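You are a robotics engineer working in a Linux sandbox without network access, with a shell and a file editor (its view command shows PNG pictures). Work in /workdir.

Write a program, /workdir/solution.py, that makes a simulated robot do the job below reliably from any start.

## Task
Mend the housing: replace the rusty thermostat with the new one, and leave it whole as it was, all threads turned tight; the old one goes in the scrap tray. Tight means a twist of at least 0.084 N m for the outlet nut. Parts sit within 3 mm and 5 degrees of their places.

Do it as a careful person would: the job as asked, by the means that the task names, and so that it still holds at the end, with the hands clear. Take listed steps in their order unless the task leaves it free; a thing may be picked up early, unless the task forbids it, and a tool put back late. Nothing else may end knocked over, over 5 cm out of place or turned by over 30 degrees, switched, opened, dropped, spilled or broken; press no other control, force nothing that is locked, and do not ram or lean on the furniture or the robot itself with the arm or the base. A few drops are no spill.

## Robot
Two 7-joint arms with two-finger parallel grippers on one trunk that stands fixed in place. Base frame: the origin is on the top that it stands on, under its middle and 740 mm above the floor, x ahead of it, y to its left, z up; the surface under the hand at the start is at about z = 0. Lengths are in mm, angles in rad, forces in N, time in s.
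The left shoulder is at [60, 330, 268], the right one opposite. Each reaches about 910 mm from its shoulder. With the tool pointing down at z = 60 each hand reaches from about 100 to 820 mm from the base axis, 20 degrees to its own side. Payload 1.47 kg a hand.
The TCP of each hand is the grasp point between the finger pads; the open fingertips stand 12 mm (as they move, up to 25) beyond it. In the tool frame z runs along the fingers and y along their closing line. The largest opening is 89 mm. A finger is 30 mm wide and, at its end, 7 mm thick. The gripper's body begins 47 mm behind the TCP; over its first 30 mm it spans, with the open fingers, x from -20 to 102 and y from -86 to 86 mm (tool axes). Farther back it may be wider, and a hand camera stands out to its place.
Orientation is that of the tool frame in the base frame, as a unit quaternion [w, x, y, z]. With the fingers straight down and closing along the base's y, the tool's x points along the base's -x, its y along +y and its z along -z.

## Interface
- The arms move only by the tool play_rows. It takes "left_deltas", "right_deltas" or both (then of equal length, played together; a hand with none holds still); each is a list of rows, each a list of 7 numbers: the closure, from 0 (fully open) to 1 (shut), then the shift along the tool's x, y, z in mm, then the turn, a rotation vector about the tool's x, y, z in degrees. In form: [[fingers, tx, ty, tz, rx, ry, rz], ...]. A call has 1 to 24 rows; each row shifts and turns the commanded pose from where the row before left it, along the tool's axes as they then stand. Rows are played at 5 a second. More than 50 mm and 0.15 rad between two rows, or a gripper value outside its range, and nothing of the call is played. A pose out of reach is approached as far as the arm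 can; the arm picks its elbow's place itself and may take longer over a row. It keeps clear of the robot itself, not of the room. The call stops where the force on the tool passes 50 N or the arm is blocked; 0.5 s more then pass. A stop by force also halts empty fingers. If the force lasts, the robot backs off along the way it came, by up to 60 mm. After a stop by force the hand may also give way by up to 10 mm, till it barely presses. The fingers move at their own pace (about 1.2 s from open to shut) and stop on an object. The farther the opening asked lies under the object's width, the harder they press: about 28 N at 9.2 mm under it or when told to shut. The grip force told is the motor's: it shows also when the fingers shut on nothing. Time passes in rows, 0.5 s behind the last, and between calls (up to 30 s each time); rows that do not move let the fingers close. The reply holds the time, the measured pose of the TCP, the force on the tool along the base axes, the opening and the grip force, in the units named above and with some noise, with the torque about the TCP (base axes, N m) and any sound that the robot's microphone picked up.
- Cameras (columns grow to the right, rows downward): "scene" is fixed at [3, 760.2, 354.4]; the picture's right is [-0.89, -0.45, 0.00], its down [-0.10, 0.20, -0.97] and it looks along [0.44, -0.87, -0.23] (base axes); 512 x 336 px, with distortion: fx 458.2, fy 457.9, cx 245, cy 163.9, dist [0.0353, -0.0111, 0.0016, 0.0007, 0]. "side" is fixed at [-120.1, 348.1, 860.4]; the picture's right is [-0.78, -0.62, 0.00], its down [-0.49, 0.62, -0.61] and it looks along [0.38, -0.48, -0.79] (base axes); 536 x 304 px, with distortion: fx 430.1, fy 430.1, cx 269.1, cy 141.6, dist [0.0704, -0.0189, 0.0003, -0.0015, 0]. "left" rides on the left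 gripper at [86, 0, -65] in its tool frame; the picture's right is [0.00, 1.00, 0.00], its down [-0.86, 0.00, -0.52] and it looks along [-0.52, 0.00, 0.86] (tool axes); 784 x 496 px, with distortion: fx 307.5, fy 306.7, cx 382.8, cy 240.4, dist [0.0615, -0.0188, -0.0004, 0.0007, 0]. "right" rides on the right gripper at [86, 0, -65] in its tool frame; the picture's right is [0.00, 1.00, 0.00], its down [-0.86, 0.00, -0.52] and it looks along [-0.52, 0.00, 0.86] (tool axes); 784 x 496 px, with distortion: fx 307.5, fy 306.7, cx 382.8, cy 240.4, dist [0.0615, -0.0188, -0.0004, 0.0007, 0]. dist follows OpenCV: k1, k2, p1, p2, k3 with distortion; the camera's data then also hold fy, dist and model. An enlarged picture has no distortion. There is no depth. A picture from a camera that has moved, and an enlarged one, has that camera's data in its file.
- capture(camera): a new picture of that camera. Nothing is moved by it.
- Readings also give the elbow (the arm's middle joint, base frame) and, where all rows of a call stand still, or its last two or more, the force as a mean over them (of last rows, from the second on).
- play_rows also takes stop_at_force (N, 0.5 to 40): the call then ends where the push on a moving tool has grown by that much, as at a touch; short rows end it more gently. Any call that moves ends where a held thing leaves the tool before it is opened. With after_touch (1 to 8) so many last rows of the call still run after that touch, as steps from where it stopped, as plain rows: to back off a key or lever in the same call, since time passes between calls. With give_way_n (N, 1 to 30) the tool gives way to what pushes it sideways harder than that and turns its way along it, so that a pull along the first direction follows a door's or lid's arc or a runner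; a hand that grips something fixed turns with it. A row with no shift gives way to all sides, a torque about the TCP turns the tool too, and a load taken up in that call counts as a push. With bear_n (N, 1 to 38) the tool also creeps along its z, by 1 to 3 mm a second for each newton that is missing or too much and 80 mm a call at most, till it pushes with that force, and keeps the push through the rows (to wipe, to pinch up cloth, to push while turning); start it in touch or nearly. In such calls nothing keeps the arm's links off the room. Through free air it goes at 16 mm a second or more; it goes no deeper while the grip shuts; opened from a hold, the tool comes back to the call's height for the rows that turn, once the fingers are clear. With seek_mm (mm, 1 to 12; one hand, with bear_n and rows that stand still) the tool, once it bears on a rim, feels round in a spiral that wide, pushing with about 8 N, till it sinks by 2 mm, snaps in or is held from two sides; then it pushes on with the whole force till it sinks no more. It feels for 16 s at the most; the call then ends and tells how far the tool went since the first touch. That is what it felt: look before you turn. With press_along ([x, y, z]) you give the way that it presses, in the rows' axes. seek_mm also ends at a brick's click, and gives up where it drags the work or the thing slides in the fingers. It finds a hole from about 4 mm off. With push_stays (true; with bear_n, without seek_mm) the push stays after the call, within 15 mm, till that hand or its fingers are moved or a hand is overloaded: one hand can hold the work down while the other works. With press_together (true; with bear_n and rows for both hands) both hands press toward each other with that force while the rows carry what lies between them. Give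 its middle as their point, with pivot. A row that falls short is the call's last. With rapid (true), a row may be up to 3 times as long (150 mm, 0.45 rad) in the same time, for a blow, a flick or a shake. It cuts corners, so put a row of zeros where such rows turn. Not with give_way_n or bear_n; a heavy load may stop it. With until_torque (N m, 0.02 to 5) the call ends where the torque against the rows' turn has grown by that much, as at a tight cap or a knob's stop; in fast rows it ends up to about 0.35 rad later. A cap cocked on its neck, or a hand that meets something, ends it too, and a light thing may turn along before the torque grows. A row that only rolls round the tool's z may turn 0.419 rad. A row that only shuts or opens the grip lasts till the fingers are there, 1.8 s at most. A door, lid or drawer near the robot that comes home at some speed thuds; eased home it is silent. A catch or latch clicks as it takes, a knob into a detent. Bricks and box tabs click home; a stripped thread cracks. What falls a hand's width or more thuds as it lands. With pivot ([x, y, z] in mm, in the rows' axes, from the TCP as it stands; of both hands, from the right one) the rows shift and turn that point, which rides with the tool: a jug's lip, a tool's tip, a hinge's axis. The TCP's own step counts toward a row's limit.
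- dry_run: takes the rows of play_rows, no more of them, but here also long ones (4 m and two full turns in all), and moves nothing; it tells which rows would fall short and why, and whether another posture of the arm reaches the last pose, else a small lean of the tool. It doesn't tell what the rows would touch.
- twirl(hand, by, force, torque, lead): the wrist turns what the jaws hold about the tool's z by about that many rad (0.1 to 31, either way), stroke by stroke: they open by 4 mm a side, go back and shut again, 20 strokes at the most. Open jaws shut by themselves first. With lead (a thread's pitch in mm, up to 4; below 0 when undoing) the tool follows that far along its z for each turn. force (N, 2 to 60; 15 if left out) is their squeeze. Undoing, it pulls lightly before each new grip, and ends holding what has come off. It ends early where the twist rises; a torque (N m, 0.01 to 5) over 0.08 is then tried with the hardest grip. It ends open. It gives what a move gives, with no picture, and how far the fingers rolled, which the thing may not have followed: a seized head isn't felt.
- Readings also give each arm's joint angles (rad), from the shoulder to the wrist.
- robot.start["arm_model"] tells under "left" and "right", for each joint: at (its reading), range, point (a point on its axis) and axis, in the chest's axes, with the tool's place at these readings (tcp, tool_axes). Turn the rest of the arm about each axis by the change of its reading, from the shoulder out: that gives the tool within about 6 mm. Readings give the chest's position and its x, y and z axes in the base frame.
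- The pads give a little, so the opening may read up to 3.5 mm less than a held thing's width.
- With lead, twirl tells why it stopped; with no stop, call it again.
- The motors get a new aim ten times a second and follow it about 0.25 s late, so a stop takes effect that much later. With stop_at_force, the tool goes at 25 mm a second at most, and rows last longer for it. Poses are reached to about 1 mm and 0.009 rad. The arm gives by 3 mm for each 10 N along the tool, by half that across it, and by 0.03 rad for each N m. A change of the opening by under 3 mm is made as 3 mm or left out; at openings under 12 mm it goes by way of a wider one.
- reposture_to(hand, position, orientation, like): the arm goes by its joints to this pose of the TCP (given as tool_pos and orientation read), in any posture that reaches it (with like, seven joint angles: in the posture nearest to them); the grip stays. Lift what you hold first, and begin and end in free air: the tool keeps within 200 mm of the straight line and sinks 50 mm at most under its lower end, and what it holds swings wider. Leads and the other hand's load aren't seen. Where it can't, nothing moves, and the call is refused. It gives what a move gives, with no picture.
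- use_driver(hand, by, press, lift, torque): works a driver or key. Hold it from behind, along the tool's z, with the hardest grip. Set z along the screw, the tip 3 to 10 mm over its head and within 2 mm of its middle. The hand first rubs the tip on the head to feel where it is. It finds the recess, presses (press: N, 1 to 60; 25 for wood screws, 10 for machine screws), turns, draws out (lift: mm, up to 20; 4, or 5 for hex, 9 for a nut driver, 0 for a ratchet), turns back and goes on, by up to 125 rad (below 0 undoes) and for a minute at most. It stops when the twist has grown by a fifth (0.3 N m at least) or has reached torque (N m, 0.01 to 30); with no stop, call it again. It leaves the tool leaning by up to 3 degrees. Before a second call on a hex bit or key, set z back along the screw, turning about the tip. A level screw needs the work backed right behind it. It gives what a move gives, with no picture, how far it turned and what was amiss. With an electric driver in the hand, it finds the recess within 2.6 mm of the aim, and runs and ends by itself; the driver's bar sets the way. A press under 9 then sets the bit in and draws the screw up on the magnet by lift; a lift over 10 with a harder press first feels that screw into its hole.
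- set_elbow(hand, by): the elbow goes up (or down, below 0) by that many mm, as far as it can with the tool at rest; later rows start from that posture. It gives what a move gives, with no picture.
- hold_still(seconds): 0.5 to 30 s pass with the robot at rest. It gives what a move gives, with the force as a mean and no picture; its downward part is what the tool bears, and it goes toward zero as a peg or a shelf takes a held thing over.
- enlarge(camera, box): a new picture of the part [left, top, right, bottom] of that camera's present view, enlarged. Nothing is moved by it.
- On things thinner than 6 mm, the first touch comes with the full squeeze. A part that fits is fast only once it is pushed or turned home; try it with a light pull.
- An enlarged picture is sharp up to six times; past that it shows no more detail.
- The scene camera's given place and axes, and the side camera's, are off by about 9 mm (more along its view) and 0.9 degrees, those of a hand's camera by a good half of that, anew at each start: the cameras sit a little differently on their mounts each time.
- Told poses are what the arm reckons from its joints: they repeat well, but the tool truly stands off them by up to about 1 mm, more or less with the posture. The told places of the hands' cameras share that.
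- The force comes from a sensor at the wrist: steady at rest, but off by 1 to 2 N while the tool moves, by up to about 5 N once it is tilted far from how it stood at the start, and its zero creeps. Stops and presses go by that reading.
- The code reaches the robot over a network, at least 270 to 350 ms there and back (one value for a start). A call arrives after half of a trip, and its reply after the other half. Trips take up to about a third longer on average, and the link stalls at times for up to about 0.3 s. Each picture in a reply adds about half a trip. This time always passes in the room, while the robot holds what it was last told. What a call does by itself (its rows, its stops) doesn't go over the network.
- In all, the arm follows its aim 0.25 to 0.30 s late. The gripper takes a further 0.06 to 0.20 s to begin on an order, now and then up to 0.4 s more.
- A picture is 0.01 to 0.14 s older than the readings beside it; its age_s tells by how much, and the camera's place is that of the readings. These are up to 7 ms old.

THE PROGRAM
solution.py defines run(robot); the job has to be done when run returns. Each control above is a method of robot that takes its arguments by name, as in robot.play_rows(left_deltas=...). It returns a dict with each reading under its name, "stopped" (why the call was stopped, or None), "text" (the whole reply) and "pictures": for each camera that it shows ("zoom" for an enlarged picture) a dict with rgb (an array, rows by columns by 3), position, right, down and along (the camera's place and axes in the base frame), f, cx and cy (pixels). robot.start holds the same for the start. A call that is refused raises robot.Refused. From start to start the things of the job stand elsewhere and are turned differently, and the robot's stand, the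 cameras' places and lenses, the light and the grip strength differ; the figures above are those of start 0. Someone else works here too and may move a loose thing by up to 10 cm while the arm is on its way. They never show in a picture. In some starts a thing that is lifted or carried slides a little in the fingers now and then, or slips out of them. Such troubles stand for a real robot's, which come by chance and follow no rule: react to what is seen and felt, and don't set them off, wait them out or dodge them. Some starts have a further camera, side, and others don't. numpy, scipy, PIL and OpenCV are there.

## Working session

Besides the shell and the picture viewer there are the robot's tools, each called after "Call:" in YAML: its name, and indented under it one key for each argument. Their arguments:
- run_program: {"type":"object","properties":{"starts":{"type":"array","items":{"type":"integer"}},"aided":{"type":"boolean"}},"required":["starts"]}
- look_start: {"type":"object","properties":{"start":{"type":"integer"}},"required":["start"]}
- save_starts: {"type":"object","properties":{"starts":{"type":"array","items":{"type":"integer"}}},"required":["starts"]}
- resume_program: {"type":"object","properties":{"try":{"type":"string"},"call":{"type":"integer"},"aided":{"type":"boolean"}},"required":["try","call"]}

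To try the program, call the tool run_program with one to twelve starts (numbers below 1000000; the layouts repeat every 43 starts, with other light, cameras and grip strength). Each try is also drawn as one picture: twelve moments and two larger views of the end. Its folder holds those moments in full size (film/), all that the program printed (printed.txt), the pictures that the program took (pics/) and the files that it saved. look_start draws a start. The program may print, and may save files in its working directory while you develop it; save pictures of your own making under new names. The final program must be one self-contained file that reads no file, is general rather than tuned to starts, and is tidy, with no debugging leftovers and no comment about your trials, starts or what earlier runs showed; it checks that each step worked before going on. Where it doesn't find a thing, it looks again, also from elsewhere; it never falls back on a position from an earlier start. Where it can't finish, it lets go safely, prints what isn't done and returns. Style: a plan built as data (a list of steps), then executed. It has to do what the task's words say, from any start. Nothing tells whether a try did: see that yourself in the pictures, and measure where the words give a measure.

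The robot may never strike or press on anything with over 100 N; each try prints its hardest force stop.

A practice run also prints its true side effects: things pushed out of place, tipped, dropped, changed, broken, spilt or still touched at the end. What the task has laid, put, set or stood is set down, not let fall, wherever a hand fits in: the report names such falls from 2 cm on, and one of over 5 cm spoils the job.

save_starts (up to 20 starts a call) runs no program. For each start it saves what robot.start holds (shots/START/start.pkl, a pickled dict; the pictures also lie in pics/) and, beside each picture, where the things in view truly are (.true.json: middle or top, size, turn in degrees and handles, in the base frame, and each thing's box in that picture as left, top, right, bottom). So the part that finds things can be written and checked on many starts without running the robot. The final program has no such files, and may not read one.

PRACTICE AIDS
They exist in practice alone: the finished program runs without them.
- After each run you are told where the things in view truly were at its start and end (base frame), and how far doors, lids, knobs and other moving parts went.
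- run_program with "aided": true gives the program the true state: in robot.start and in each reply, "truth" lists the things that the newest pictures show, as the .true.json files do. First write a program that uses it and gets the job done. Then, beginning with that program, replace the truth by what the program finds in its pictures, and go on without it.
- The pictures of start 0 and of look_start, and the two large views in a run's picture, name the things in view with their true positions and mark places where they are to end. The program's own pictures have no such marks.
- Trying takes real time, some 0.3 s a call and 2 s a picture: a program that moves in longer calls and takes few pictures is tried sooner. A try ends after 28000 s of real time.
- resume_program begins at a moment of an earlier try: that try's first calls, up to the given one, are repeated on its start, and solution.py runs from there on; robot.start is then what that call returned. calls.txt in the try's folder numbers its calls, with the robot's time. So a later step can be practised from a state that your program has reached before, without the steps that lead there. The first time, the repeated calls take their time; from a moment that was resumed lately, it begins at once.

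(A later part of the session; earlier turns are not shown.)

```bash
cd /workdir && sed -n 431,860p src/40_job.py
```

```text
    def best_move(self, part):
        """A grasp and a pose to let go in that bring a part as far toward upright as the arm can, or None."""
        pose, obstacles, spot, others = self.poses[part], self.obstacles(), self.free_spot(part), self.others(part)
        ease = functools.cache(lambda grasp: self.ease(pose @ grasp.tool, obstacles))
        gap = functools.cache(lambda grasp: self.clearance(pose @ grasp.tool, grasp.opening, (part, pose), *others))
        can = functools.cache(lambda grasp: self.arm.can(backed(pose @ grasp.tool, grasp.hover), pose @ grasp.tool))
        ranked = sorted(moves(part, pose), key=lambda move: move.cost - ease(move.grasp))
        for least, move in itertools.product((0, -3), ranked):
            grasp = move.grasp
            if gap(grasp) < least or not can(grasp):
                continue
            tools = [grasp.tool] + ([] if stands(move.rest) else [next_grasp(part, move.rest).tool])
            for place in self.places(spot, move.release, *tools)[:3]:
                tool = place @ grasp.tool
                if (self.clearance(tool, grasp.opening, (part, place), *others) >= least
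                        and self.arm.can(pose @ grasp.tool, tool, backed(tool, grasp.hover))):
                    return grasp, place
        return None

    def under_outlet(self, part):
        """Whether the loose outlet stands over a part."""
        points, sky = apply(self.poses[part], part.model.edges[:, :3]), self.poses[part][:3, 3] - 1000 * DOWN
        return part is not OUTLET and OUTLET in self.loose() and OUTLET.model.at(self.poses[OUTLET]).hides(points, sky).any()

    def make_room(self, part):
        """Move the biggest loose thing next to a part out of the way."""
        near = [other for other in self.loose() if other not in self.upset and other is not RUSTY
                and apart(self.poses[other], self.poses[part]) < other.radius + 80]
        if not near:
            raise Setback(f"the hand can't get at the {part.name}")
        other = max(near, key=lambda thing: thing.radius)
        self.grasp(other)
        self.lift(other, 45)
        self.put_away()

    def measure(self, part, view, guess=None):
        """The pose of a part that stands on the table or sits on the housing; a nut may be anywhere on its stud."""
        place, on_stud = self.pose(part), part in NUTS and part in self.seated
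        if part not in self.seated:
            place = levelled(place, self.poses[HOUSING][2, 3])
        start = upright(*place[:3, 3], yaw_of(place if guess is None else guess))
        guesses = [start @ upright(0, 0, z, turn) for z in ((0, 4, 8) if on_stud else [0])
                   for turn in ((0, 20, 40) if part in NUTS else [0])]
        spread = (2, 2, 0.5, 0.2, 0.2, 5)
        if part in self.seated:
            spread = (0.3, 0.3, 2, 0.2, 0.2, 8) if on_stud else (1, 1, 1, 0.2, 0.2, 5)
        screen = self.screen(view, part)
        pose, support = max((fit(part.model, guess, [view], spread, screen, (8, 5, 3, 2, 2)) for guess in guesses),
                            key=lambda result: result[1])
        if support < CONFIRMED:
            raise Setback(f"the {part.name} is not where it was")
        if on_stud:
            return upright(*place[:2, 3], max(place[2, 3], pose[2, 3]), yaw_of(pose))
        return levelled(pose, place[2, 3])

    def lift(self, part, height):
        """Draw the gripped part straight up, gently."""
        self.held, self.balks = part, []
        self.seated.discard(part)
        stuck = self.arm.feel(shifted(self.arm.pose, dz=height), 12)
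        self.check_hold()
        if stuck:
            raise Setback(f"the {part.name} sticks")

    def set_down(self, place):
        """Lower the held part to a pose until it touches, and let go."""
        arm, part = self.arm, self.held
        self.go(shifted(place, dz=45) @ inverse(self.hold))
        self.follow_hold(arm.look())
        tool = place @ inverse(self.hold)
        arm.move(shifted(tool, dz=42))
        touched = arm.feel(shifted(tool, dz=14), 4) or arm.feel(shifted(tool, dz=-8), 3.5, step=2)
        self.check_hold()
        if touched and arm.pose[2, 3] > tool[2, 3] + max(0, -lowest(tool, self.grasped.width)) + 8:
            self.table.bare &= self.table.distance(place[:3, 3]) > 50
            raise Setback(f"something is in the way of the {part.name}")
        self.let_go(place)

    def let_go(self, place):
        self.poses[self.held], self.held = place, None
        self.back_off()

    def back_off(self):
        self.arm.grip(self.grasped.opening)
        self.arm.move(backed(self.arm.pose, self.grasped.hover), step=20)

    def line_up(self, height, aside):
        """Bring the held part exactly over its seat by sight. Returns the tool's pose at the seat."""
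        arm, part = self.arm, self.held
        for count in range(4):
            seat = levelled(self.poses[HOUSING], self.poses[HOUSING][2, 3]) @ part.seat
            tool = shifted(self.nearest(part, seat, self.hold), *aside)
            goal = shifted(tool, dz=height)
            if count == 3 or (mismatch(part, goal @ self.hold, self.pose(part)) < (0.35, 0.35, 1)).all():
                break
            arm.move(goal, step=15)
            view = arm.look()
            self.follow_hold(view)
            self.follow_housing(view)
        return tool

    def insert(self, depth, choose=None):
        """Lower the held part onto the housing until it is at most that far over its seat."""
        arm, part = self.arm, self.held
        tool = (choose or self.easiest)(part, self.poses[HOUSING] @ part.seat, self.hold)
        self.go(shifted(tool, dz=(148 if OUTLET in self.seated else 116) - part.seat[2, 3]))
        view = arm.look()
        self.follow_hold(view)
        self.follow_housing(view)
        for aside in ASIDES:
            tool = self.line_up(part.entry + 4, aside)
            arm.feel(shifted(tool, dz=depth - 4), 4, step=2)
            if part in NUTS and arm.pose[2, 3] - tool[2, 3] >= depth:
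                arm.seek()
            self.check_hold()
            if arm.pose[2, 3] - tool[2, 3] < depth:
                return
            arm.move(shifted(arm.pose, dz=tool[2, 3] + part.entry + 7 - arm.pose[2, 3]), step=4)
        raise Setback(f"the {part.name} does not go onto its seat")

    def regrip(self, sweep):
        """Rows that let go of a nut, turn the hand by a sweep and take the nut again."""
        arm, count = self.arm, math.ceil(abs(sweep) / 24)
        arm.opening = 21
        rows = [arm.row()] + [arm.row(turn=(0, 0, -sweep / count))] * count
        arm.opening = 0
        return rows + [arm.row()]

    def stroke(self, sweep, step=24.0, pitch=PITCH):
        """Rows that turn the held nut along its thread; below 0 is clockwise from above."""
        count = round(abs(sweep) / step)
        rises = np.diff(np.round(np.linspace(0, pitch * sweep / 360, count + 1), 1))
        return [self.arm.row((0, 0, -rise), (0, 0, -sweep / count)) for rise in rises]

    def start_of_stroke(self, sweep):
        """A chooser of the grasp on a nut that leaves the wrist room for a stroke."""
        return lambda *grasp: min(equivalents(*grasp), key=lambda tool: abs(self.arm.roll(tool) + sweep / 2))

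    # ---- the steps

    def find_housing(self):
        for x, pitch in ((370, 20), (460, 0), (400, 40)):
            for arm in self.arms:
                lookout = pointing_down((x, arm.sign * 150, 380), arm.sign * 15, pitch)
                arm.move(arm.raised(arm.pose, 360))
                arm.unwind(lookout)
                arm.travel(lookout, 340)
                self.survey(arm.look())
            if HOUSING in self.poses:
                return
        raise Setback("the housing is nowhere to be seen")

    def survey(self, view):
        """Note the bare table in a picture, and the things that it shows better than any before."""
        self.table.add(view)
        for part in (TRAY, NEW) if self.arm else (HOUSING, TRAY, NEW):
            best = self.scores.get(part, SEEN)
            score = self.spot(part, view, (450, 0), 480, slack=3, least=best)
            if score:
                self.scores[part] = score
        if NEW in self.poses and TRAY in self.poses and apart(self.poses[NEW], self.poses[TRAY]) < 90:
            del self.poses[NEW], self.scores[NEW]

    def choose_arm(self):
        """The nearer arm on the side of the gasket's tab works; the other waits out of the way."""
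        def cost(arm):
            x, y, _ = apply(inverse(self.poses[HOUSING]), arm.shoulder)
            return y > 0, math.hypot(x, y)
        self.arm, idle = sorted(self.arms, key=cost)
        position = idle.shoulder + (430, -20 * idle.sign, 230)
        parked = pointing_down(position, idle.easy_yaw(position) - idle.sign * 135)
        idle.unwind(parked)
        idle.move(parked)

    def calibrate(self):
        """Find how the camera truly sits on the hand, from views of the housing all round."""
        arm, model, told, seen = self.arm, self.assembly(), [], []
        arm.mount = np.eye(4)
        for roll in (-120, 0, 120):
            place = self.poses[HOUSING][:3, 3]
            arm.travel(pointing_down((*place[:2], 215), arm.easy_yaw(place) + arm.sign * roll), 340)
            view = arm.look()
            pose, score = recognise(view, HOUSING, model, place, 130, slack=3)
            if score < SEEN:
                self.locate(HOUSING)
                raise Setback("the housing is not where it was")
            pose, _ = fit(model, pose, [view], (2, 2, 3, 0.7, 0.7, 1), reaches=(6, 3, 2, 2, 2))
            self.poses[HOUSING] = levelled(pose)
            told.append(view.pose)
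            seen.append(inverse(view.pose) @ pose)
            self.survey(view)

        def misfit(x):
            marks, twist = oblong(70, -100, 100, -100, 100), CAMERA[2, :3] @ x[6:]
            return np.append([apply(camera @ pose_of(x[3:6], x[6:]) @ housing, marks)
                              - apply(upright(x[0], x[1], 0, x[2]), marks) for camera, housing in zip(told, seen)], twist)

        housing = self.poses[HOUSING]
        result = least_squares(misfit, [*housing[:2, 3], yaw_of(housing)] + [0] * 6)
        if np.abs(result.fun).max() > 1.2:
            raise Setback("the views of the housing disagree")
        arm.mount = pose_of(result.x[3:6], result.x[6:])
        self.poses[HOUSING] = upright(*result.x[:2], 0, result.x[2])

    def unscrew(self, part):
        arm = self.arm
        if part in self.seated:
            self.grasp(part, choose=self.start_of_stroke(STROKE))
            for count in range(16):
                arm.play((self.regrip(-STROKE) if count else []) + self.stroke(STROKE))
                if count >= 9:
                    before = arm.pose
                    if not arm.feel(shifted(before, dz=7), 3.5, step=1.5):
                        break
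                    arm.move(before)
            else:
                raise Setback(f"the {part.name} does not come off")
            self.lift(part, 10)
        self.lay_aside(part)

    def lay_aside(self, part):
        if part in self.seated:
            self.grasp(part)
            self.lift(part, part.entry + 6)
        if part is self.held:
            self.put_away()
        self.stand_up(part)
        self.locate(part)

    def peel_off(self, part):
        """The gasket tends to cling: it is given time to peel off while the studs still guide it."""
        if part in self.seated:
            self.grasp(part)
            for rise, looks in ((12, 8), (14, 20)):
                self.lift(part, rise)
                for _ in range(looks):
                    self.arm.wait(8)
                    if self.gasket_lies(self.arm.look(False)):
                        break
            self.lift(part, 14)
        self.lay_aside(part)

    def gasket_lies(self, view):
        self.follow_housing(view)
        seat = self.pose(GASKET)
        _, support = fit(GASKET.model, seat, [view], (1, 1, 0.3, 0.3, 0.3, 1), self.screen(view, GASKET), (5, 3, 2, 2))
        return support > 0.73

    def tray_place(self, hold):
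        """Where in the tray a thermostat that is held like this can be set, or None."""
        arm, tray, grasp = self.arm, levelled(self.poses[TRAY]), inverse(hold)
        towards = apply(inverse(tray), arm.shoulder)[:2]
        for limit in (15, 25, 34):
            x, y, _ = apply(tray, (*np.clip(towards, -limit, limit), 0))
            place = upright(x, y, 4, arm.easy_yaw((x, y)) - yaw_of(grasp))
            if all(arm.reaches(shifted(place, dz=dz) @ grasp) for dz in (0, 45)):
                return place
        return None

    def scrapped(self, view):
        """Whether a picture shows a thermostat's worth of rust within the tray."""
        grid = [(x, y, 24) for x in range(-60, 61, 4) for y in range(-60, 61, 4)]
        return RUSTY not in self.seated and view.has("rust", apply(self.poses[TRAY], grid)).mean() > 0.1

    def scrap(self, part):
        if self.scrapped(self.locate(TRAY)):
            return
        choices = [leaning_grasp(pitch) for pitch in (0, 15, 25, 35, 42, 48)]
        self.grasp(part, next((g for g in choices if self.tray_place(inverse(g.tool)) is not None), choices[-1]))
        self.lift(part, 42 if part in self.seated else 15)
        place = self.tray_place(self.hold)
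        if place is None:
            raise Setback("the scrap tray is out of reach")
        self.go(shifted(place, dz=45) @ inverse(self.hold))
        if self.follow(TRAY, self.arm.look()) is None:
            raise Setback("the scrap tray is not where it was")
        self.set_down(place)
        if not self.scrapped(self.arm.look()):
            raise Setback(f"the {part.name} is not in the scrap tray")

    def put_on(self, part, depth=1.5):
        """Fetch a part and set it on the housing, at most depth over its seat."""
        if part in self.seated:
            return
        self.grasp(part)
        view = self.arm.look(free=False)
        self.poses[part] = view.tool @ self.hold
        self.hold = inverse(view.tool) @ alike(self.measure(part, view), self.poses[part], part.period)
        self.lift(part, 15)
        self.insert(depth, self.clear_view if part in NUTS else None)
        self.let_go(self.poses[HOUSING] @ part.seat)
        self.check_seat(part, self.arm.look())

    def check_seat(self, part, view):
        """Count a part as seated if the picture shows it there."""
        if part is NEW and RUSTY in self.seated:
            return
        self.seated.add(part)
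        try:
            self.follow_housing(view)
            if part.shows(view, self.measure(part, view)) < SUSPECTED:
                raise Setback(f"the {part.name} is not on its seat")
        except Setback:
            self.seated.discard(part)
            raise
        self.upset.discard(part)

    def screw_on(self, part):
        arm = self.arm
        if part not in self.seated:
            self.put_on(part, 10.5)
        self.grasp(part, choose=self.start_of_stroke(-STROKE))
        home, floor = yaw_of(arm.pose), (self.pose(part) @ part.grasp.tool)[2, 3] + 1
        for _ in range(16):
            back = 60 * round(((home - yaw_of(arm.pose) + 30) % 360 - 30) / 60)
            if back:
                arm.play(self.regrip(back))
            height = arm.pose[2, 3] - floor
            rows = self.stroke(-STROKE, 24 if height > 2.5 else 10, PITCH if height > 0 else 0)
            if arm.play(rows, until_torque=0.1) and self.tighten() > 1.25 * TIGHT:
                break
        else:
            raise Setback(f"the {part.name} does not get tight")
        self.back_off()
        view = arm.look()
        self.follow_housing(view)
        if self.measure(part, view)[2, 3] > self.pose(part)[2, 3] + 3:
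            self.unscrew(part)
            raise Setback(f"the {part.name} has jammed above its seat")

    def tighten(self):
        """Turn the held nut on by small steps until it is well tight, or its corners spread the jaws.

        A light push keeps the housing from turning along. Returns the twist that the nut has taken."""
        arm, twists, twist = self.arm, [], 0.0
        arm.play([arm.row((0, 0, 1.5))])
        while len(twists) < 3 or (len(twists) < 16 and twist < 2 * TIGHT and arm.width < 14.1):
            arm.play(self.stroke(-3, 3))
            twists.append(arm.reading("wrist_torque")[2])
            twist = max(twist, sum(twists[-3:]) / 3)
        arm.play([arm.row((0, 0, -1.5))])
        print("twists", np.round(twists, 3))
        return twist

    def free_hand(self):
        """Get the hand clear of the work, and set down whatever it holds."""
        arm = self.arm
        if self.held is None:
            arm.grip(max(arm.opening, min(arm.width + 12, FULL_OPENING)))
        if arm.pose[2, 3] < 170:
            with contextlib.suppress(Setback):
                arm.feel(arm.raised(backed(arm.pose, 20), min(arm.pose[2, 3] + 60, 190)), 12)
        self.check_hold()
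        if self.held:
            self.put_away()
        if lean_of(arm.pose) > 10:
            arm.feel(self.above(arm.pose[:3, 3], max(arm.pose[2, 3], TRAVEL_HEIGHT)), 12, step=15)

    def withdraw(self):
        if self.arm:
            self.free_hand()
            self.arm.move(self.arm.raised(self.arm.pose, 260))

    def recover(self, setback, *parts):
        """After a setback: empty the hand, see where the housing is, and whether the step's part is on it."""
        if isinstance(setback, Balk):
            self.balks.append(setback.tool)
        if self.arm is None:
            return
        self.free_hand()
        self.arm.unwind(self.above(self.arm.pose[:3, 3], 300))
        view = self.locate(HOUSING)
        for part in parts:
            self.upset.add(part)
            with contextlib.suppress(Setback):
                self.check_seat(part, view)


def leaning_grasp(pitch):
    """A grasp on a thermostat's bridge with the fingers leaning, their lower corner just clear of it."""
    slope = max(math.tan(math.radians(pitch)), 1e-6)
    middle = (min(30 * math.cos(math.radians(pitch)), 10 / slope) - 10 * slope) / 2
    return dataclasses.replace(RUSTY.grasp, tool=pointing_down((middle, 0, 31.3), 0, pitch) @ pose_of((15, 0, -25)))


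PLAN = [
    ("find the housing", Job.find_housing),
    ("choose the arm", Job.choose_arm),
    ("calibrate the hand camera", Job.calibrate),
    ("find the new thermostat and stand it up", Job.stand_up, NEW),
    ("take off the first nut", Job.unscrew, NUTS[0]),
    ("take off the second nut", Job.unscrew, NUTS[1]),
    ("take off the outlet", Job.peel_off, OUTLET),
    ("take off the gasket", Job.lay_aside, GASKET),
    ("put the rusty thermostat in the scrap tray", Job.scrap, RUSTY),
    ("seat the new thermostat", Job.put_on, NEW),
    ("put the gasket back", Job.put_on, GASKET),
    ("put the outlet back", Job.put_on, OUTLET),
    ("screw on the first nut", Job.screw_on, NUTS[0]),
    ("screw on the second nut", Job.screw_on, NUTS[1]),
    ("check that the first nut is still tight", Job.screw_on, NUTS[0]),
    ("take the hand away", Job.withdraw),
]


def attempt(job, title, action, *parts):
    setback = None
    for _ in range(8):
        try:
            if setback:
                job.recover(setback, *parts)
            action(job, *parts)
            print("done:", title)
            return True
        except Setback as trouble:
            setback = trouble
            print(f"setback ({title}): {setback}")
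    return False


def run(robot):
    job = Job(robot)
    for index, step in enumerate(PLAN):
        if not attempt(job, *step):
            attempt(job, *PLAN[-1])
            print("NOT DONE:", "; ".join(title for title, *_ in PLAN[index:-1] or PLAN[-1:]))
            return
```

```bash
cd /workdir && cat src/90_debug.py; cat x4.py; cat ctx.sh; cat dv.py; cat mk.sh; cat ed.py
```

```text
# ================================================================ development harness
import pickle, os, sys, time, traceback, inspect
np.set_printoptions(suppress=True, precision=2, linewidth=200)
_ALL = {p.name: p for p in (HOUSING, TRAY, *NUTS, OUTLET, GASKET, RUSTY, NEW)}
_S = dict(calls=0, t=0.0, pics=0, truth=[])
def _f(p): return f"[{p[0,3]:.1f} {p[1,3]:.1f} {p[2,3]:.1f} y{yaw_of(p):.1f} t{min(tilt_of(p),180-tilt_of(p)) if tilt_of(p)>150 else tilt_of(p):.1f}]"
class _Rob:
    def __init__(s, r): s._r = r; s.start = r.start; s.Refused = r.Refused
    def __getattr__(s, n):
        f = getattr(s._r, n)
        def g(**k):
            _S['calls'] += 1
            rep = f(**k)
            if n == 'dry_run': print('       dry', len(list(k.values())[0]), rep['text'][:150].replace('\n', ' '))
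            elif n not in ('play_rows', 'capture', 'hold_still'): print(f"{rep.get('time', 0):6.1f} #{_S['calls']} {n} {k} ->", {q: rep.get(f"{k.get('hand')}_{q}") for q in ('tool_pos', 'elbow', 'wrist_torque', 'gripper_width')}, *[l[:300] for l in rep['text'].split('\n') if not l.startswith(('left_', 'right_', 'chest', 'time'))])
            _S['t'] = rep.get('time', _S['t']); _S['truth'] = rep.get('truth', _S['truth']); _S['last'] = rep
            return rep
        return g
def _who(n=2):
    return '<'.join(fr.function for fr in inspect.stack(0)[1:8] if not fr.function.startswith('_') and fr.function not in ('attempt','run','<genexpr>','<listcomp>'))[:40]
_play = Arm.play
def _dplay(self, rows, **o):
    r = _play(self, rows, **o)
    ex = [l[:130] for l in _S['last']['text'].split('\n') if not l.startswith(('left_', 'right_', 'chest', 'time', 'hardest')) and 'joints allow' not in l]
    print(f"{_S['t']:6.1f} #{_S['calls']} {self.side[0]} {_who():28s} {_f(self.pose)} told-cmd {self.told()[:3,3]-self.command[:3,3]} F {self.reading('wrist_force')} Tz {self.reading('wrist_torque')[2]} w {self.width} q3,7 {math.degrees(self.reading('joint angles')[2]):.0f} {math.degrees(self.reading('joint angles')[6]):.0f}", *ex)
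    return r
Arm.play = _dplay
_look = Arm.look
def _dlook(self, free=True):
    v = _look(self, free); _S['pics'] += 1; v.n = _S['calls']
    pic = dict(_S['last']['pictures'][self.side]); pic['rgb'] = cv2.imencode('.png', np.asarray(pic['rgb']))[1]
    pickle.dump(dict(pic=pic, pose=v.pose, tool=v.tool, w=self.width, truth=_S['truth']), open(f"v{v.n}.pkl", 'wb'))
    print(f"       #{v.n} look err {self.error}", ' '.join(f"<{t['name']} {t['centre']} {t['yaw']} {t['tilt']}>" for t in _S['truth'] if 'centre' in t and not any(k in t['name'] for k in ('leaflet', 'board', 'tray'))))
    return v
Arm.look = _dlook
_fit = fit; _FITS = []
def fit(model, pose, views, spread, screen=Model(), reaches=(14, 6, 3, 2, 2)):
    p, s = _fit(model, pose, views, spread, screen, reaches)
    if len(reaches) > 3:
        name = next((k for k, q in _ALL.items() if q.model is model), 'model')
        print(f"           fit {name} {_f(p)} sup {s:.2f} moved {p[:3,3]-pose[:3,3]}")
        _FITS.append((views[0].n, name, p, s, pose))
    return p, s
def _state(job):
    enc = lambda d: {k.name: v for k, v in d.items()}
    st = {k: v for k, v in job.__dict__.items() if k not in ('arms', 'arm', 'table', 'poses', 'scores', 'seated', 'held', 'upset', 'grasped')}
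    return dict(rest=st, arms=[{k: v for k, v in a.__dict__.items() if k != 'robot'} for a in job.arms], arm=job.arm and job.arm.side,
                table=job.table.__dict__, poses=enc(job.poses), scores=enc(job.scores), seated=[p.name for p in job.seated], held=job.held and job.held.name, calls=_S['calls'], upset=[p.name for p in job.upset], grasped=job.grasped and dict(job.grasped.__dict__))
def _restore(robot, path):
    st = pickle.load(open(path, 'rb')); job = Job.__new__(Job); job.__dict__.update(st['rest'])
    job.arms = []
    for d in st['arms']:
        a = Arm.__new__(Arm); a.__dict__.update(d); a.robot = robot; job.arms.append(a)
    job.arm = next((a for a in job.arms if a.side == st['arm']), None)
    job.table = TableMap(); job.table.__dict__.update(st['table'])
    job.poses = {_ALL[k]: v for k, v in st['poses'].items() if k in _ALL}; job.scores = {_ALL[k]: v for k, v in st['scores'].items() if k in _ALL}
    job.seated = {_ALL[k] for k in st['seated']}; job.held = _ALL.get(st['held']); _S['calls'] = st['calls']
    job.upset = {_ALL[k] for k in st.get('upset', [])}; job.__dict__.setdefault('balks', []); job.grasped = Grasp(**st['grasped']) if st.get('grasped') else None
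    return job
_fh = Job.follow_hold
def _dfh(self, view):
    h = self.hold; _fh(self, view); d = inverse(h) @ self.hold
    if length(d[:3, 3]) > 2 or length(turn_of(d)) > 3: print('SLIDE', self.held.name, d[:3, 3], turn_of(d))
Job.follow_hold = _dfh
_attempt = attempt
def attempt(job, *step):
    i = [s[0] for s in PLAN].index(step[0])
    pickle.dump(_state(job), open(f'state{i}.pkl', 'wb'))
    print(f"=== STEP {i} {step[0]} after call {_S['calls']} t {_S['t']} cpu {time.process_time():.0f}")
    if i >= _STOP:
        if _EXPERIMENT: _EXPERIMENT(job)
        raise KeyboardInterrupt
    r = _attempt(job, *step)
    if i == 2: print('MOUNT', job.arm.mount[:3, 3], turn_of(job.arm.mount), _f(job.poses[HOUSING]), {k.name: (_f(job.poses[k]), round(v, 2)) for k, v in job.scores.items()})
    return r
_run = run
def run(robot):
    global Job
    robot = _Rob(robot); out = sys.stdout; sys.stdout = open('log.txt', 'w', buffering=1)
    try:
        if _RESUME:
            job = _restore(robot, _RESUME[0]); _S['job'] = job
            if _EXPERIMENT: _EXPERIMENT(job)
            else:
                for step in PLAN[_RESUME[1]:]:
                    if not attempt(job, *step): print('NOT DONE'); break
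        else: _run(robot)
    except KeyboardInterrupt: print('STOPPED HERE', _S['calls'])
    except Exception: traceback.print_exc(file=sys.stdout)
    pickle.dump(_FITS, open('fits.pkl', 'wb')); print('END', _S['t'], _S['calls'], 'pics', _S['pics'], 'cpu', time.process_time())
    sys.stdout = out; L = open('log.txt').read().split('\n')
    print('\n'.join([l[:120] for l in L if l.startswith(('setback', 'NOT DONE', 'END', 'STOPPED', 'SLIDE')) or 'Error' in l][-5:]))
def _drop(job, speed=(0, 0, 0)):
    """Let the held thing fall while the hand moves at that speed (mm a row, base axes)."""
    arm = job.arm; local = np.array(speed, float) @ arm.command[:3, :3]; rows = [arm.row(local)] * 2
    arm.opening = min(job.grasped.width + 14, FULL_OPENING); rows += [arm.row(local)] * 3 + [arm.row()] * 2
    arm.play(rows); arm.grip(0)
def _tr(job, key):
    v = job.arm.look(); return v, [(t['centre'], t['yaw'], t['tilt'], t['size']) for t in _S['truth'] if key in t['name'] and 'centre' in t]
_STOP = 99; _RESUME = None; _EXPERIMENT = None
def _slipped(part, step, call, last=99):
    def go(job):
        _S['calls'] = call
        arm = job.arm; arm.readings.update(arm.robot.start); arm.command = arm.told(); arm.error = np.zeros(6); arm.opening = 0
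        job.seated.discard(part); job.held, job.hold, job.grasped = part, inverse(part.grasp.tool), part.grasp
        try: job.check_hold()
        except Setback as e:
            print('setback', e)
            job.recover(e, part)
        for s in PLAN[step:last + 1]:
            if not attempt(job, *s): print('NOT DONE'); break
    return go
_D = dict(left=None, step=None, job=None, todo=None, rnd=None)
_lift0 = Job.lift
def _lift(self, part, height):
    _lift0(self, part, height)
    if _D['step'] in _D['todo'] and (part is not OUTLET or height == 14 or _D['step'] == 11):
        _D['left'] = int(_D['rnd'].integers(4, 34)); _D['job'] = self
Job.lift = _lift
_play1 = Arm.play
def _play2(self, rows, **o):
    job = _D['job']
    if _S['t'] > _LIMIT: raise KeyboardInterrupt
    if _D['left'] is None or job.held is None or 'peel' in _who() and 'lift' in _who() or rows[0][0] < 1:
        if job and job.held is None: _D['left'] = None
        return _play1(self, rows, **o)
    if _D['left'] >= len(rows):
        _D['left'] -= len(rows); return _play1(self, rows, **o)
    k = _D['left']; _D['left'] = None; _D['todo'].discard(_D['step'])
    c = float(np.clip(1 - (job.grasped.width + 12) / FULL_OPENING, 0, 1))
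    _play1(self, rows[:k] + [[c] + r[1:] for r in rows[k:k + 3]] + [[c] + [0] * 6] * 2 + [self.row()], **o); _play1(self, [self.row()])
    print('TESTDROP', job.held.name, _f(job.pose(job.held)))
    return 'test drop'
Arm.play = _play2
_attempt1 = attempt
def attempt(job, *step):
    if _D['todo'] is None:
        s = int(os.getcwd().split('start')[-1]) if 'start' in os.getcwd() else int(abs(job.arms[0].command[0, 3]) * 10)
        _D['rnd'] = np.random.default_rng(s); _D['todo'] = set(_D['rnd'].choice(_STEPS, _NDROP, replace=False).tolist()); print('TODO', _D['todo'])
    _D['step'] = [s[0] for s in PLAN].index(step[0]); _D['left'] = None
    return _attempt1(job, *step)
_LIMIT = 1650; _STEPS = [4, 5, 6, 7, 8, 9, 10, 11, 12, 13]; _NDROP = 4
# usage: sh ctx.sh run start from to truth-regex
sed -n "$3,$4p" runs/$1_start$2/log.txt | K="$5" python3 -c "
import sys,re,os
for x in sys.stdin:
    x=x.rstrip()
    if ' fit ' in x[:16] and not os.environ.get('FIT') or 'every row is in reach' in x: continue
    x=re.sub(r'<([a-z]+ [a-z]+) (\[[^>]*)>',lambda m:'<'+m[2].replace('.0','').replace(',','')+'>' if re.search(os.environ['K'],m[1]) else '',x)
    x=re.sub(r'told-cmd \[[^]]*\] | Tz \S+|err \[[^]]*\]|<travel|<go','',x); print(re.sub(' +',' ',x)[:200])"
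from eng import *
import pickle
def campose(pic):
    T=np.eye(4); R=np.c_[pic['right'],pic['down'],pic['along']]; u,s,vt=np.linalg.svd(R); T[:3,:3]=u@vt; T[:3,3]=pic['position']; return T
CAM=np.eye(4); CAM[:3,:3]=np.c_[[0,1,0],[-.8565,0,-.5162],[-.5162,0,.8565]]; CAM[:3,3]=[86,0,-65]
def load(run,name,w=88.8):
    d=pickle.load(open(f'/workdir/runs/{run}/{name}.pkl','rb')); pic=d['pic']; T=campose(pic); st=d['st']; h=d.get('h')
    if h:
        w=st[h+'_gripper_width']; q=st[h+'_orientation']; tool=np.eye(4); tool[:3,:3]=Rotation.from_quat([*q[1:],q[0]]).as_matrix(); tool[:3,3]=st[h+'_tool_pos']
    else: tool=T@inverse(CAM)
    v=View(pic,T,fingers(w).at(tool)); v.told=T; v.tool=tool; v.truth=st.get('truth',[]); v.name=run+'/'+name; v.w=w
    return v
def draw(v,items,scale=2,box=None,screen=Model(),pad=30):
    L=[Lines(v,m,p,2,screen) for m,p in items]
    px=np.concatenate([l.pixels for l in L])
    if box is None:
        if len(px)==0: box=[0,0,784,496]
        else:
            lo=np.maximum(px.min(0)-pad,0).astype(int); hi=np.minimum(px.max(0)+pad,v.size).astype(int); box=[*lo,*hi]
    x0,y0,x1,y1=box; scale=min(784/(x1-x0),600/(y1-y0))
    im=(255*(v.rgb[y0:y1,x0:x1]/255.)**0.75).astype(np.uint8)
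    im=cv2.resize(im,None,fx=scale,fy=scale,interpolation=cv2.INTER_CUBIC)
    for l in L:
        if not len(l.pixels): continue
        o,c=l.matches()
        for p,oo,cc in zip(l.pixels,o,c):
            q=((p-[x0,y0]+0.5)*scale-0.5)*16
            cv2.circle(im,(int(q[0]),int(q[1])),16,(0,255,0) if cc>0.5 and abs(oo)<0.8 else (255,0,0),-1,cv2.LINE_AA,4)
    out=np.zeros((600,784,3),np.uint8); im=im[:600,:784]; out[:im.shape[0],:im.shape[1]]=im
    cv2.putText(out,getattr(v,'name',''),(5,18),0,0.6,(255,255,0),1)
    return out
def sheet(ims,nc=2,name='/tmp/o.png'):
    ims=list(ims)
    while len(ims)%nc: ims.append(ims[0]*0)
    im=np.vstack([np.hstack(ims[i:i+nc]) for i in range(0,len(ims),nc)])
    if im.shape[1]>1600: im=cv2.resize(im,None,fx=1600/im.shape[1],fy=1600/im.shape[1],interpolation=cv2.INTER_AREA)
    cv2.imwrite(name,im[...,::-1])
def V(run,n):
    d=pickle.load(open(f'/workdir/runs/{run}/v{n}.pkl','rb')); pic=dict(d['pic']); pic['rgb']=cv2.imdecode(pic['rgb'],1)
    v=View(pic,d['pose'],fingers(d['w']).at(d['tool']),d['tool']); v.truth=d['truth']; v.name=f'{run}/{n}'; v.w=d["w"]; v.n=n; return v
def F(run): return pickle.load(open(f'/workdir/runs/{run}/fits.pkl','rb'))
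def f(p): return f"[{p[0,3]:.1f} {p[1,3]:.1f} {p[2,3]:.1f} y{yaw_of(p):.1f} t{tilt_of(p):.1f}]"
np.set_printoptions(suppress=True, precision=2, linewidth=200)
# usage: sh mk.sh [final | 'python lines']
cat src/00_head.py src/10_solids.py src/20_view.py src/25_parts.py src/30_arm.py src/40_job.py > eng.py
if [ "$1" = final ]; then cp eng.py solution.py; else cat eng.py src/90_debug.py > solution.py; printf '%s\n' "$1" >> solution.py; fi
python3 -c "import solution"
def sub(path, a, b, n=1):
    path='/workdir/src/'+{'H':'00_head.py','S':'10_solids.py','V':'20_view.py','P':'25_parts.py','A':'30_arm.py','J':'40_job.py','D':'90_debug.py'}.get(path,path)
    s=open(path).read(); assert s.count(a)>=1, 'missing: '+a; assert n!=1 or s.count(a)==1, 'many: '+a
    open(path,'w').write(s.replace(a,b))
def between(path, a, b, new):
    path='/workdir/src/'+{'H':'00_head.py','S':'10_solids.py','V':'20_view.py','P':'25_parts.py','A':'30_arm.py','J':'40_job.py','D':'90_debug.py'}.get(path,path)
    s=open(path).read(); assert s.count(a)==1, 'start: '+a; i=s.index(a); j=s.index(b,i+len(a)) if b else len(s)
    open(path,'w').write(s[:i]+new+s[j:])
```

```bash
cd /workdir && sh ctx.sh 041 142 165 265 'nut' | cut -c1-170
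```

```text
 178.9 #63 l unscrew [230.9 0.7 112.6 y-118.7 t0.0] F [0.5, -0.4, -0.4] w 13.2 q3,7 -5 125
 185.4 #64 l unscrew [230.9 0.7 113.4 y-118.7 t0.0] F [-0.8, 1.1, 0.3] w 12.8 q3,7 -6 125
 191.6 #65 l unscrew [230.9 0.7 114.2 y-118.7 t0.0] F [0.0, 0.4, 0.2] w 12.8 q3,7 -9 125
 198.4 #66 l unscrew [230.9 0.7 115.0 y-118.7 t0.0] F [-0.1, 0.2, 0.2] w 13.2 q3,7 -6 125
 204.8 #67 l unscrew [230.9 0.7 115.8 y-118.7 t0.0] F [-0.3, 0.5, 0.1] w 12.8 q3,7 -7 125
 211.3 #68 l unscrew [230.9 0.7 116.6 y-118.7 t0.0] F [0.0, 0.5, 0.2] w 13.2 q3,7 -4 125
 217.6 #69 l unscrew [230.9 0.7 117.4 y-118.7 t0.0] F [-0.5, 0.6, 0.2] w 13.2 q3,7 -6 125
 224.2 #70 l unscrew [230.9 0.7 118.2 y-118.7 t0.0] F [-0.1, 0.6, 0.3] w 12.8 q3,7 -4 125
 230.8 #71 l unscrew [230.9 0.7 119.0 y-118.7 t0.0] F [-0.1, 0.4, 0.3] w 12.8 q3,7 -6 125
 237.4 #72 l unscrew [230.9 0.7 119.8 y-118.7 t0.0] F [-0.1, 0.6, 0.0] w 12.8 q3,7 -7 125
 239.3 #73 l feel<unscrew [230.9 0.7 126.8 y-118.7 t0.0] F [-0.3, 0.3, -0.1] w 12.8 q3,7 -7 125
 240.7 #74 l feel<lift<unscrew [230.9 0.7 136.8 y-118.7 t0.0] F [-0.2, 0.4, -0.3] w 12.8 q3,7 -7 125
 245.6 #76 l move<set_down<put_away [277.3 3.9 174.4 y168.6 t0.0] F [0.1, 0.2, 0.0] w 0.0 q3,7 -19 49 heard: thud
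 246.7 #77 l move<set_down<put_away [277.3 3.9 174.4 y168.6 t0.0] F [0.1, 0.1, -0.1] w 0.0 q3,7 -19 49
TESTDROP second nut [277.4 4.0 148.0 y78.6 t0.1]
setback (take off the second nut): the second nut has slipped out of the fingers
 248.7 #78 l grip<free_hand<recover [277.3 3.9 174.4 y168.6 t0.0] F [0.0, 0.2, 0.0] w 12.0 q3,7 -19 49
 250.3 #79 l move<locate<recover [230.7 49.5 205.0 y168.6 t0.0] F [-0.2, 0.1, -0.1] w 12.0 q3,7 -16 54
 #80 look <[364 110 5] 149 0> <[265 4 16] 96 0> 
 253.9 #81 l move<search<stand_up [277.4 4.0 205.0 y168.3 t0.0] F [-0.2, 0.4, -0.1] w 60.0 q3,7 -19 49
 #82 look <[364 110 5] 149 0> <[265 4 16] 96 0> 
 261.7 #83 l move<close_views<search [275.8 48.0 179.9 y120.0 t0.0] F [0.1, 0.2, 0.1] w 60.0 q3,7 -26 2
 262.9 #84 set_elbow {'hand': 'left', 'by': 150} -> {'tool_pos': [274.6, 48.1, 180.8], 'elbow': [72.0, 394.0, 557.8], 'wrist_torque': [-0.04, 0.04, 0.02], 'gripper_width'
 #85 look <[364 110 5] 149 0> <[265 4 16] 96 0> 
 267.1 #86 l feel<close_views<search<stand_up<lay_asi [215.1 12.9 179.9 y120.0 t0.1] F [0.1, 0.2, 0.1] w 60.0 q3,7 -19 10
 #87 look <[364 110 5] 149 0> <[265 4 16] 96 0> 
setback (take off the second nut): the hand can't get at the second nut
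 281.2 #88 l grip<free_hand<recover [215.4 13.0 180.1 y119.8 t0.2] F [-0.1, 0.2, 0.1] w 72.0 q3,7 -19 10
 282.7 #89 l move<locate<recover [231.1 50.0 205.0 y119.8 t0.0] F [-0.1, 0.1, 0.1] w 72.0 q3,7 -21 9
 283.9 #90 set_elbow {'hand': 'left', 'by': 150} -> {'tool_pos': [229.9, 49.6, 204.7], 'elbow': [65.9, 428.2, 549.1], 'wrist_torque': [0.0, -0.02, 0.01], 'gripper_width':
 #91 look <[364 110 5] 149 0> <[265 4 16] 96 0> 
 287.2 #92 l move<search<stand_up [265.9 3.7 205.0 y120.0 t0.0] F [-0.2, 0.0, 0.4] w 60.0 q3,7 -24 4
 #93 look <[364 110 5] 149 0> <[265 4 16] 96 0> 
 294.7 #94 l move<close_views<search [278.1 50.9 179.8 y120.0 t0.0] F [-0.1, 0.2, 0.1] w 60.0 q3,7 -27 2
 295.8 #95 set_elbow {'hand': 'left', 'by': 150} -> {'tool_pos': [277.7, 50.4, 180.6], 'elbow': [73.8, 397.1, 558.1], 'wrist_torque': [-0.02, 0.03, 0.02], 'gripper_width'
 #96 look <[364 110 5] 149 0> <[265 4 16] 96 0> 
 300.1 #97 l feel<close_views<search<stand_up<lay_asi [217.5 15.9 179.9 y120.0 t0.0] F [0.0, 0.2, 0.0] w 60.0 q3,7 -20 10
 #98 look <[364 110 5] 149 0> <[265 4 16] 96 0> 
 317.1 #101 l move<turn_over<stand_up [277.7 0.1 129.8 y-22.7 t117.4] F [0.0, -0.1, 0.2] w 28.1 q3,7 -22 -172
 320.0 #102 l feel<turn_over<stand_up [277.7 0.1 79.8 y-22.7 t117.4] F [0.0, 0.1, 0.0] w 28.1 q3,7 -17 -172
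 #103 look <[364 110 5] 149 0> <[265 4 16] 96 0> 
 321.9 #104 l feel<close_on<turn_over<stand_up<lay_asi [278.7 -0.3 71.9 y-22.0 t117.4] F [0.8, -0.1, 1.2] w 28.1 q3,7 -17 -172
 323.4 #105 l feel<close_on<turn_over<stand_up<lay_asi [278.6 -0.4 67.6 y-22.0 t117.4] F [1.1, -0.9, -0.8] w 28.1 q3,7 -17 -172 stopped in row 3 (left hand): the force on
setback (take off the second nut): the fingers met something on the way to the second nut
 324.9 #106 l grip<free_hand<recover [278.6 -0.4 67.6 y-22.0 t117.4] F [1.1, -1.9, -0.7] w 40.0 q3,7 -17 -172
 329.0 #107 l feel<free_hand<recover [278.8 0.0 127.6 y-22.0 t117.4] F [-0.1, -0.5, -0.2] w 40.0 q3,7 -16 -169
 333.0 #108 l feel<free_hand<recover [278.8 0.0 205.0 y-6.5 t0.0] F [-0.4, 0.0, 0.0] w 40.0 q3,7 -15 -126
 334.7 #109 l move<locate<recover [231.2 49.8 205.0 y-6.5 t0.0] F [0.0, 0.3, 0.0] w 40.0 q3,7 -14 -121
 #110 look <[364 110 5] 149 0> <[265 5 16] 97 0> 
```

```bash
cd /workdir && sh ctx.sh 041 142 266 330 'nut' | cut -c1-170 | grep -v look; grep -n "setback\|TESTDROP\|STEP" runs/041_start142/log.txt | cut -c1-150
```

```text
 338.2 #111 l move<search<stand_up [264.7 3.7 205.0 y-6.6 t0.0] F [-0.1, 0.4, 0.2] w 60.0 q3,7 -16 -125
 347.1 #113 l move<close_views<search [284.1 48.4 179.9 y120.0 t0.1] F [-0.3, 0.2, 0.2] w 60.0 q3,7 -3 -8
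 351.4 #115 l feel<close_views<search<stand_up<lay_asi [223.6 13.4 179.9 y120.0 t0.0] F [0.0, 0.0, -0.2] w 60.0 q3,7 4 1
 368.4 #119 l move<turn_over<stand_up [276.3 -1.9 132.2 y-24.2 t121.2] F [0.1, -0.2, 0.2] w 28.1 q3,7 -3 -162
 371.4 #120 l feel<turn_over<stand_up [276.3 -1.9 82.2 y-24.2 t121.2] F [0.1, -0.4, 0.4] w 28.1 q3,7 -2 -164
 373.2 #122 l feel<close_on<turn_over<stand_up<lay_asi [277.0 -1.5 74.2 y-24.1 t121.1] F [0.4, -0.3, 0.3] w 28.1 q3,7 -2 -164
 374.7 #123 l feel<close_on<turn_over<stand_up<lay_asi [277.0 -1.5 73.1 y-24.1 t121.1] F [0.1, 0.0, 0.1] w 28.1 q3,7 -2 -164 stopped in row 3 (left hand): the force on th
setback (take off the second nut): the fingers met something on the way to the second nut
 376.2 #124 l grip<free_hand<recover [277.0 -1.5 73.1 y-24.1 t121.1] F [0.1, -0.3, 0.1] w 40.0 q3,7 -2 -164
 380.3 #125 l feel<free_hand<recover [276.8 -2.0 133.0 y-24.1 t121.1] F [0.3, -0.2, -0.1] w 40.0 q3,7 -1 -161
 384.1 #126 l feel<free_hand<recover [276.9 -2.0 205.0 y-6.8 t0.1] F [0.0, -0.2, 0.1] w 40.0 q3,7 3 -130
 385.8 #127 l move<locate<recover [230.9 50.8 205.0 y-6.8 t0.1] F [-0.1, -0.1, 0.1] w 40.0 q3,7 1 -128
 389.4 #129 l move<search<stand_up [266.5 5.0 205.0 y-6.9 t0.1] F [-0.2, 0.0, 0.3] w 60.0 q3,7 -0 -129
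 399.5 #131 l move<close_views<search [285.3 47.4 179.9 y120.0 t0.1] F [0.0, -0.1, 0.3] w 60.0 q3,7 13 -12
 403.8 #133 l feel<close_views<search<stand_up<lay_asi [224.7 12.4 179.8 y120.0 t0.0] F [0.0, 0.0, 0.4] w 60.0 q3,7 20 -4
2:=== STEP 0 find the housing after call 0 t 0.0 cpu 1
24:=== STEP 1 choose the arm after call 6 t 9.6 cpu 6
27:=== STEP 2 calibrate the hand camera after call 7 t 14.6 cpu 6
63:=== STEP 3 find the new thermostat and stand it up after call 15 t 36.3 cpu 13
72:=== STEP 4 take off the first nut after call 17 t 41.3 cpu 19
126:TESTDROP first nut [365.0 109.9 -0.4 y148.6 t0.0]
135:=== STEP 5 take off the second nut after call 52 t 154.9 cpu 20
180:TESTDROP second nut [277.4 4.0 148.0 y78.6 t0.1]
181:setback (take off the second nut): the second nut has slipped out of the fingers
214:setback (take off the second nut): the hand can't get at the second nut
256:setback (take off the second nut): the fingers met something on the way to the second nut
298:setback (take off the second nut): the fingers met something on the way to the second nut
340:setback (take off the second nut): the fingers met something on the way to the second nut
419:=== STEP 6 take off the outlet after call 182 t 544.8 cpu 123
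472:=== STEP 7 take off the gasket after call 217 t 647.0 cpu 126
504:=== STEP 8 put the rusty thermostat in the scrap tray after call 237 t 686.9 cpu 127
529:TESTDROP rusty thermostat [244.9 -255.3 99.0 y107.5 t0.0]
530:setback (put the rusty thermostat in the scrap tray): the rusty thermostat has slipped out of the fingers
544:=== STEP 9 seat the new thermostat after call 259 t 733.4 cpu 129
580:=== STEP 10 put the gasket back after call 278 t 767.9 cpu 131
629:=== STEP 11 put the outlet back after call 303 t 812.3 cpu 133
647:TESTDROP outlet [238.2 40.8 122.1 y-80.9 t0.0]
648:setback (put the outlet back): the outlet has slipped out of the fingers
742:setback (put the outlet back): something is in the way of the outlet
753:setback (put the outlet back): something is in the way of the outlet
764:setback (put the outlet back): something is in the way of the outlet
775:setback (put the outlet back): something is in the way of the outlet
786:setback (put the outlet back): something is in the way of the outlet
797:setback (put the outlet back): something is in the way of the outlet
808:setback (put the outlet back): something is in the way of the outlet
809:=== STEP 15 take the hand away after call 415 t 1128.1 cpu 204
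829:setback (take the hand away): the left arm fell short of its goal
848:setback (take the hand away): the left arm fell short of its goal
867:setback (take the hand away): the left arm fell short of its goal
886:setback (take the hand away): the left arm fell short of its goal
905:setback (take the hand away): the left arm fell short of its goal
924:setback (take the hand away): the left arm fell short of its goal
943:setback (take the hand away): the left arm fell short of its goal
962:setback (take the hand away): the left arm fell short of its goal
```

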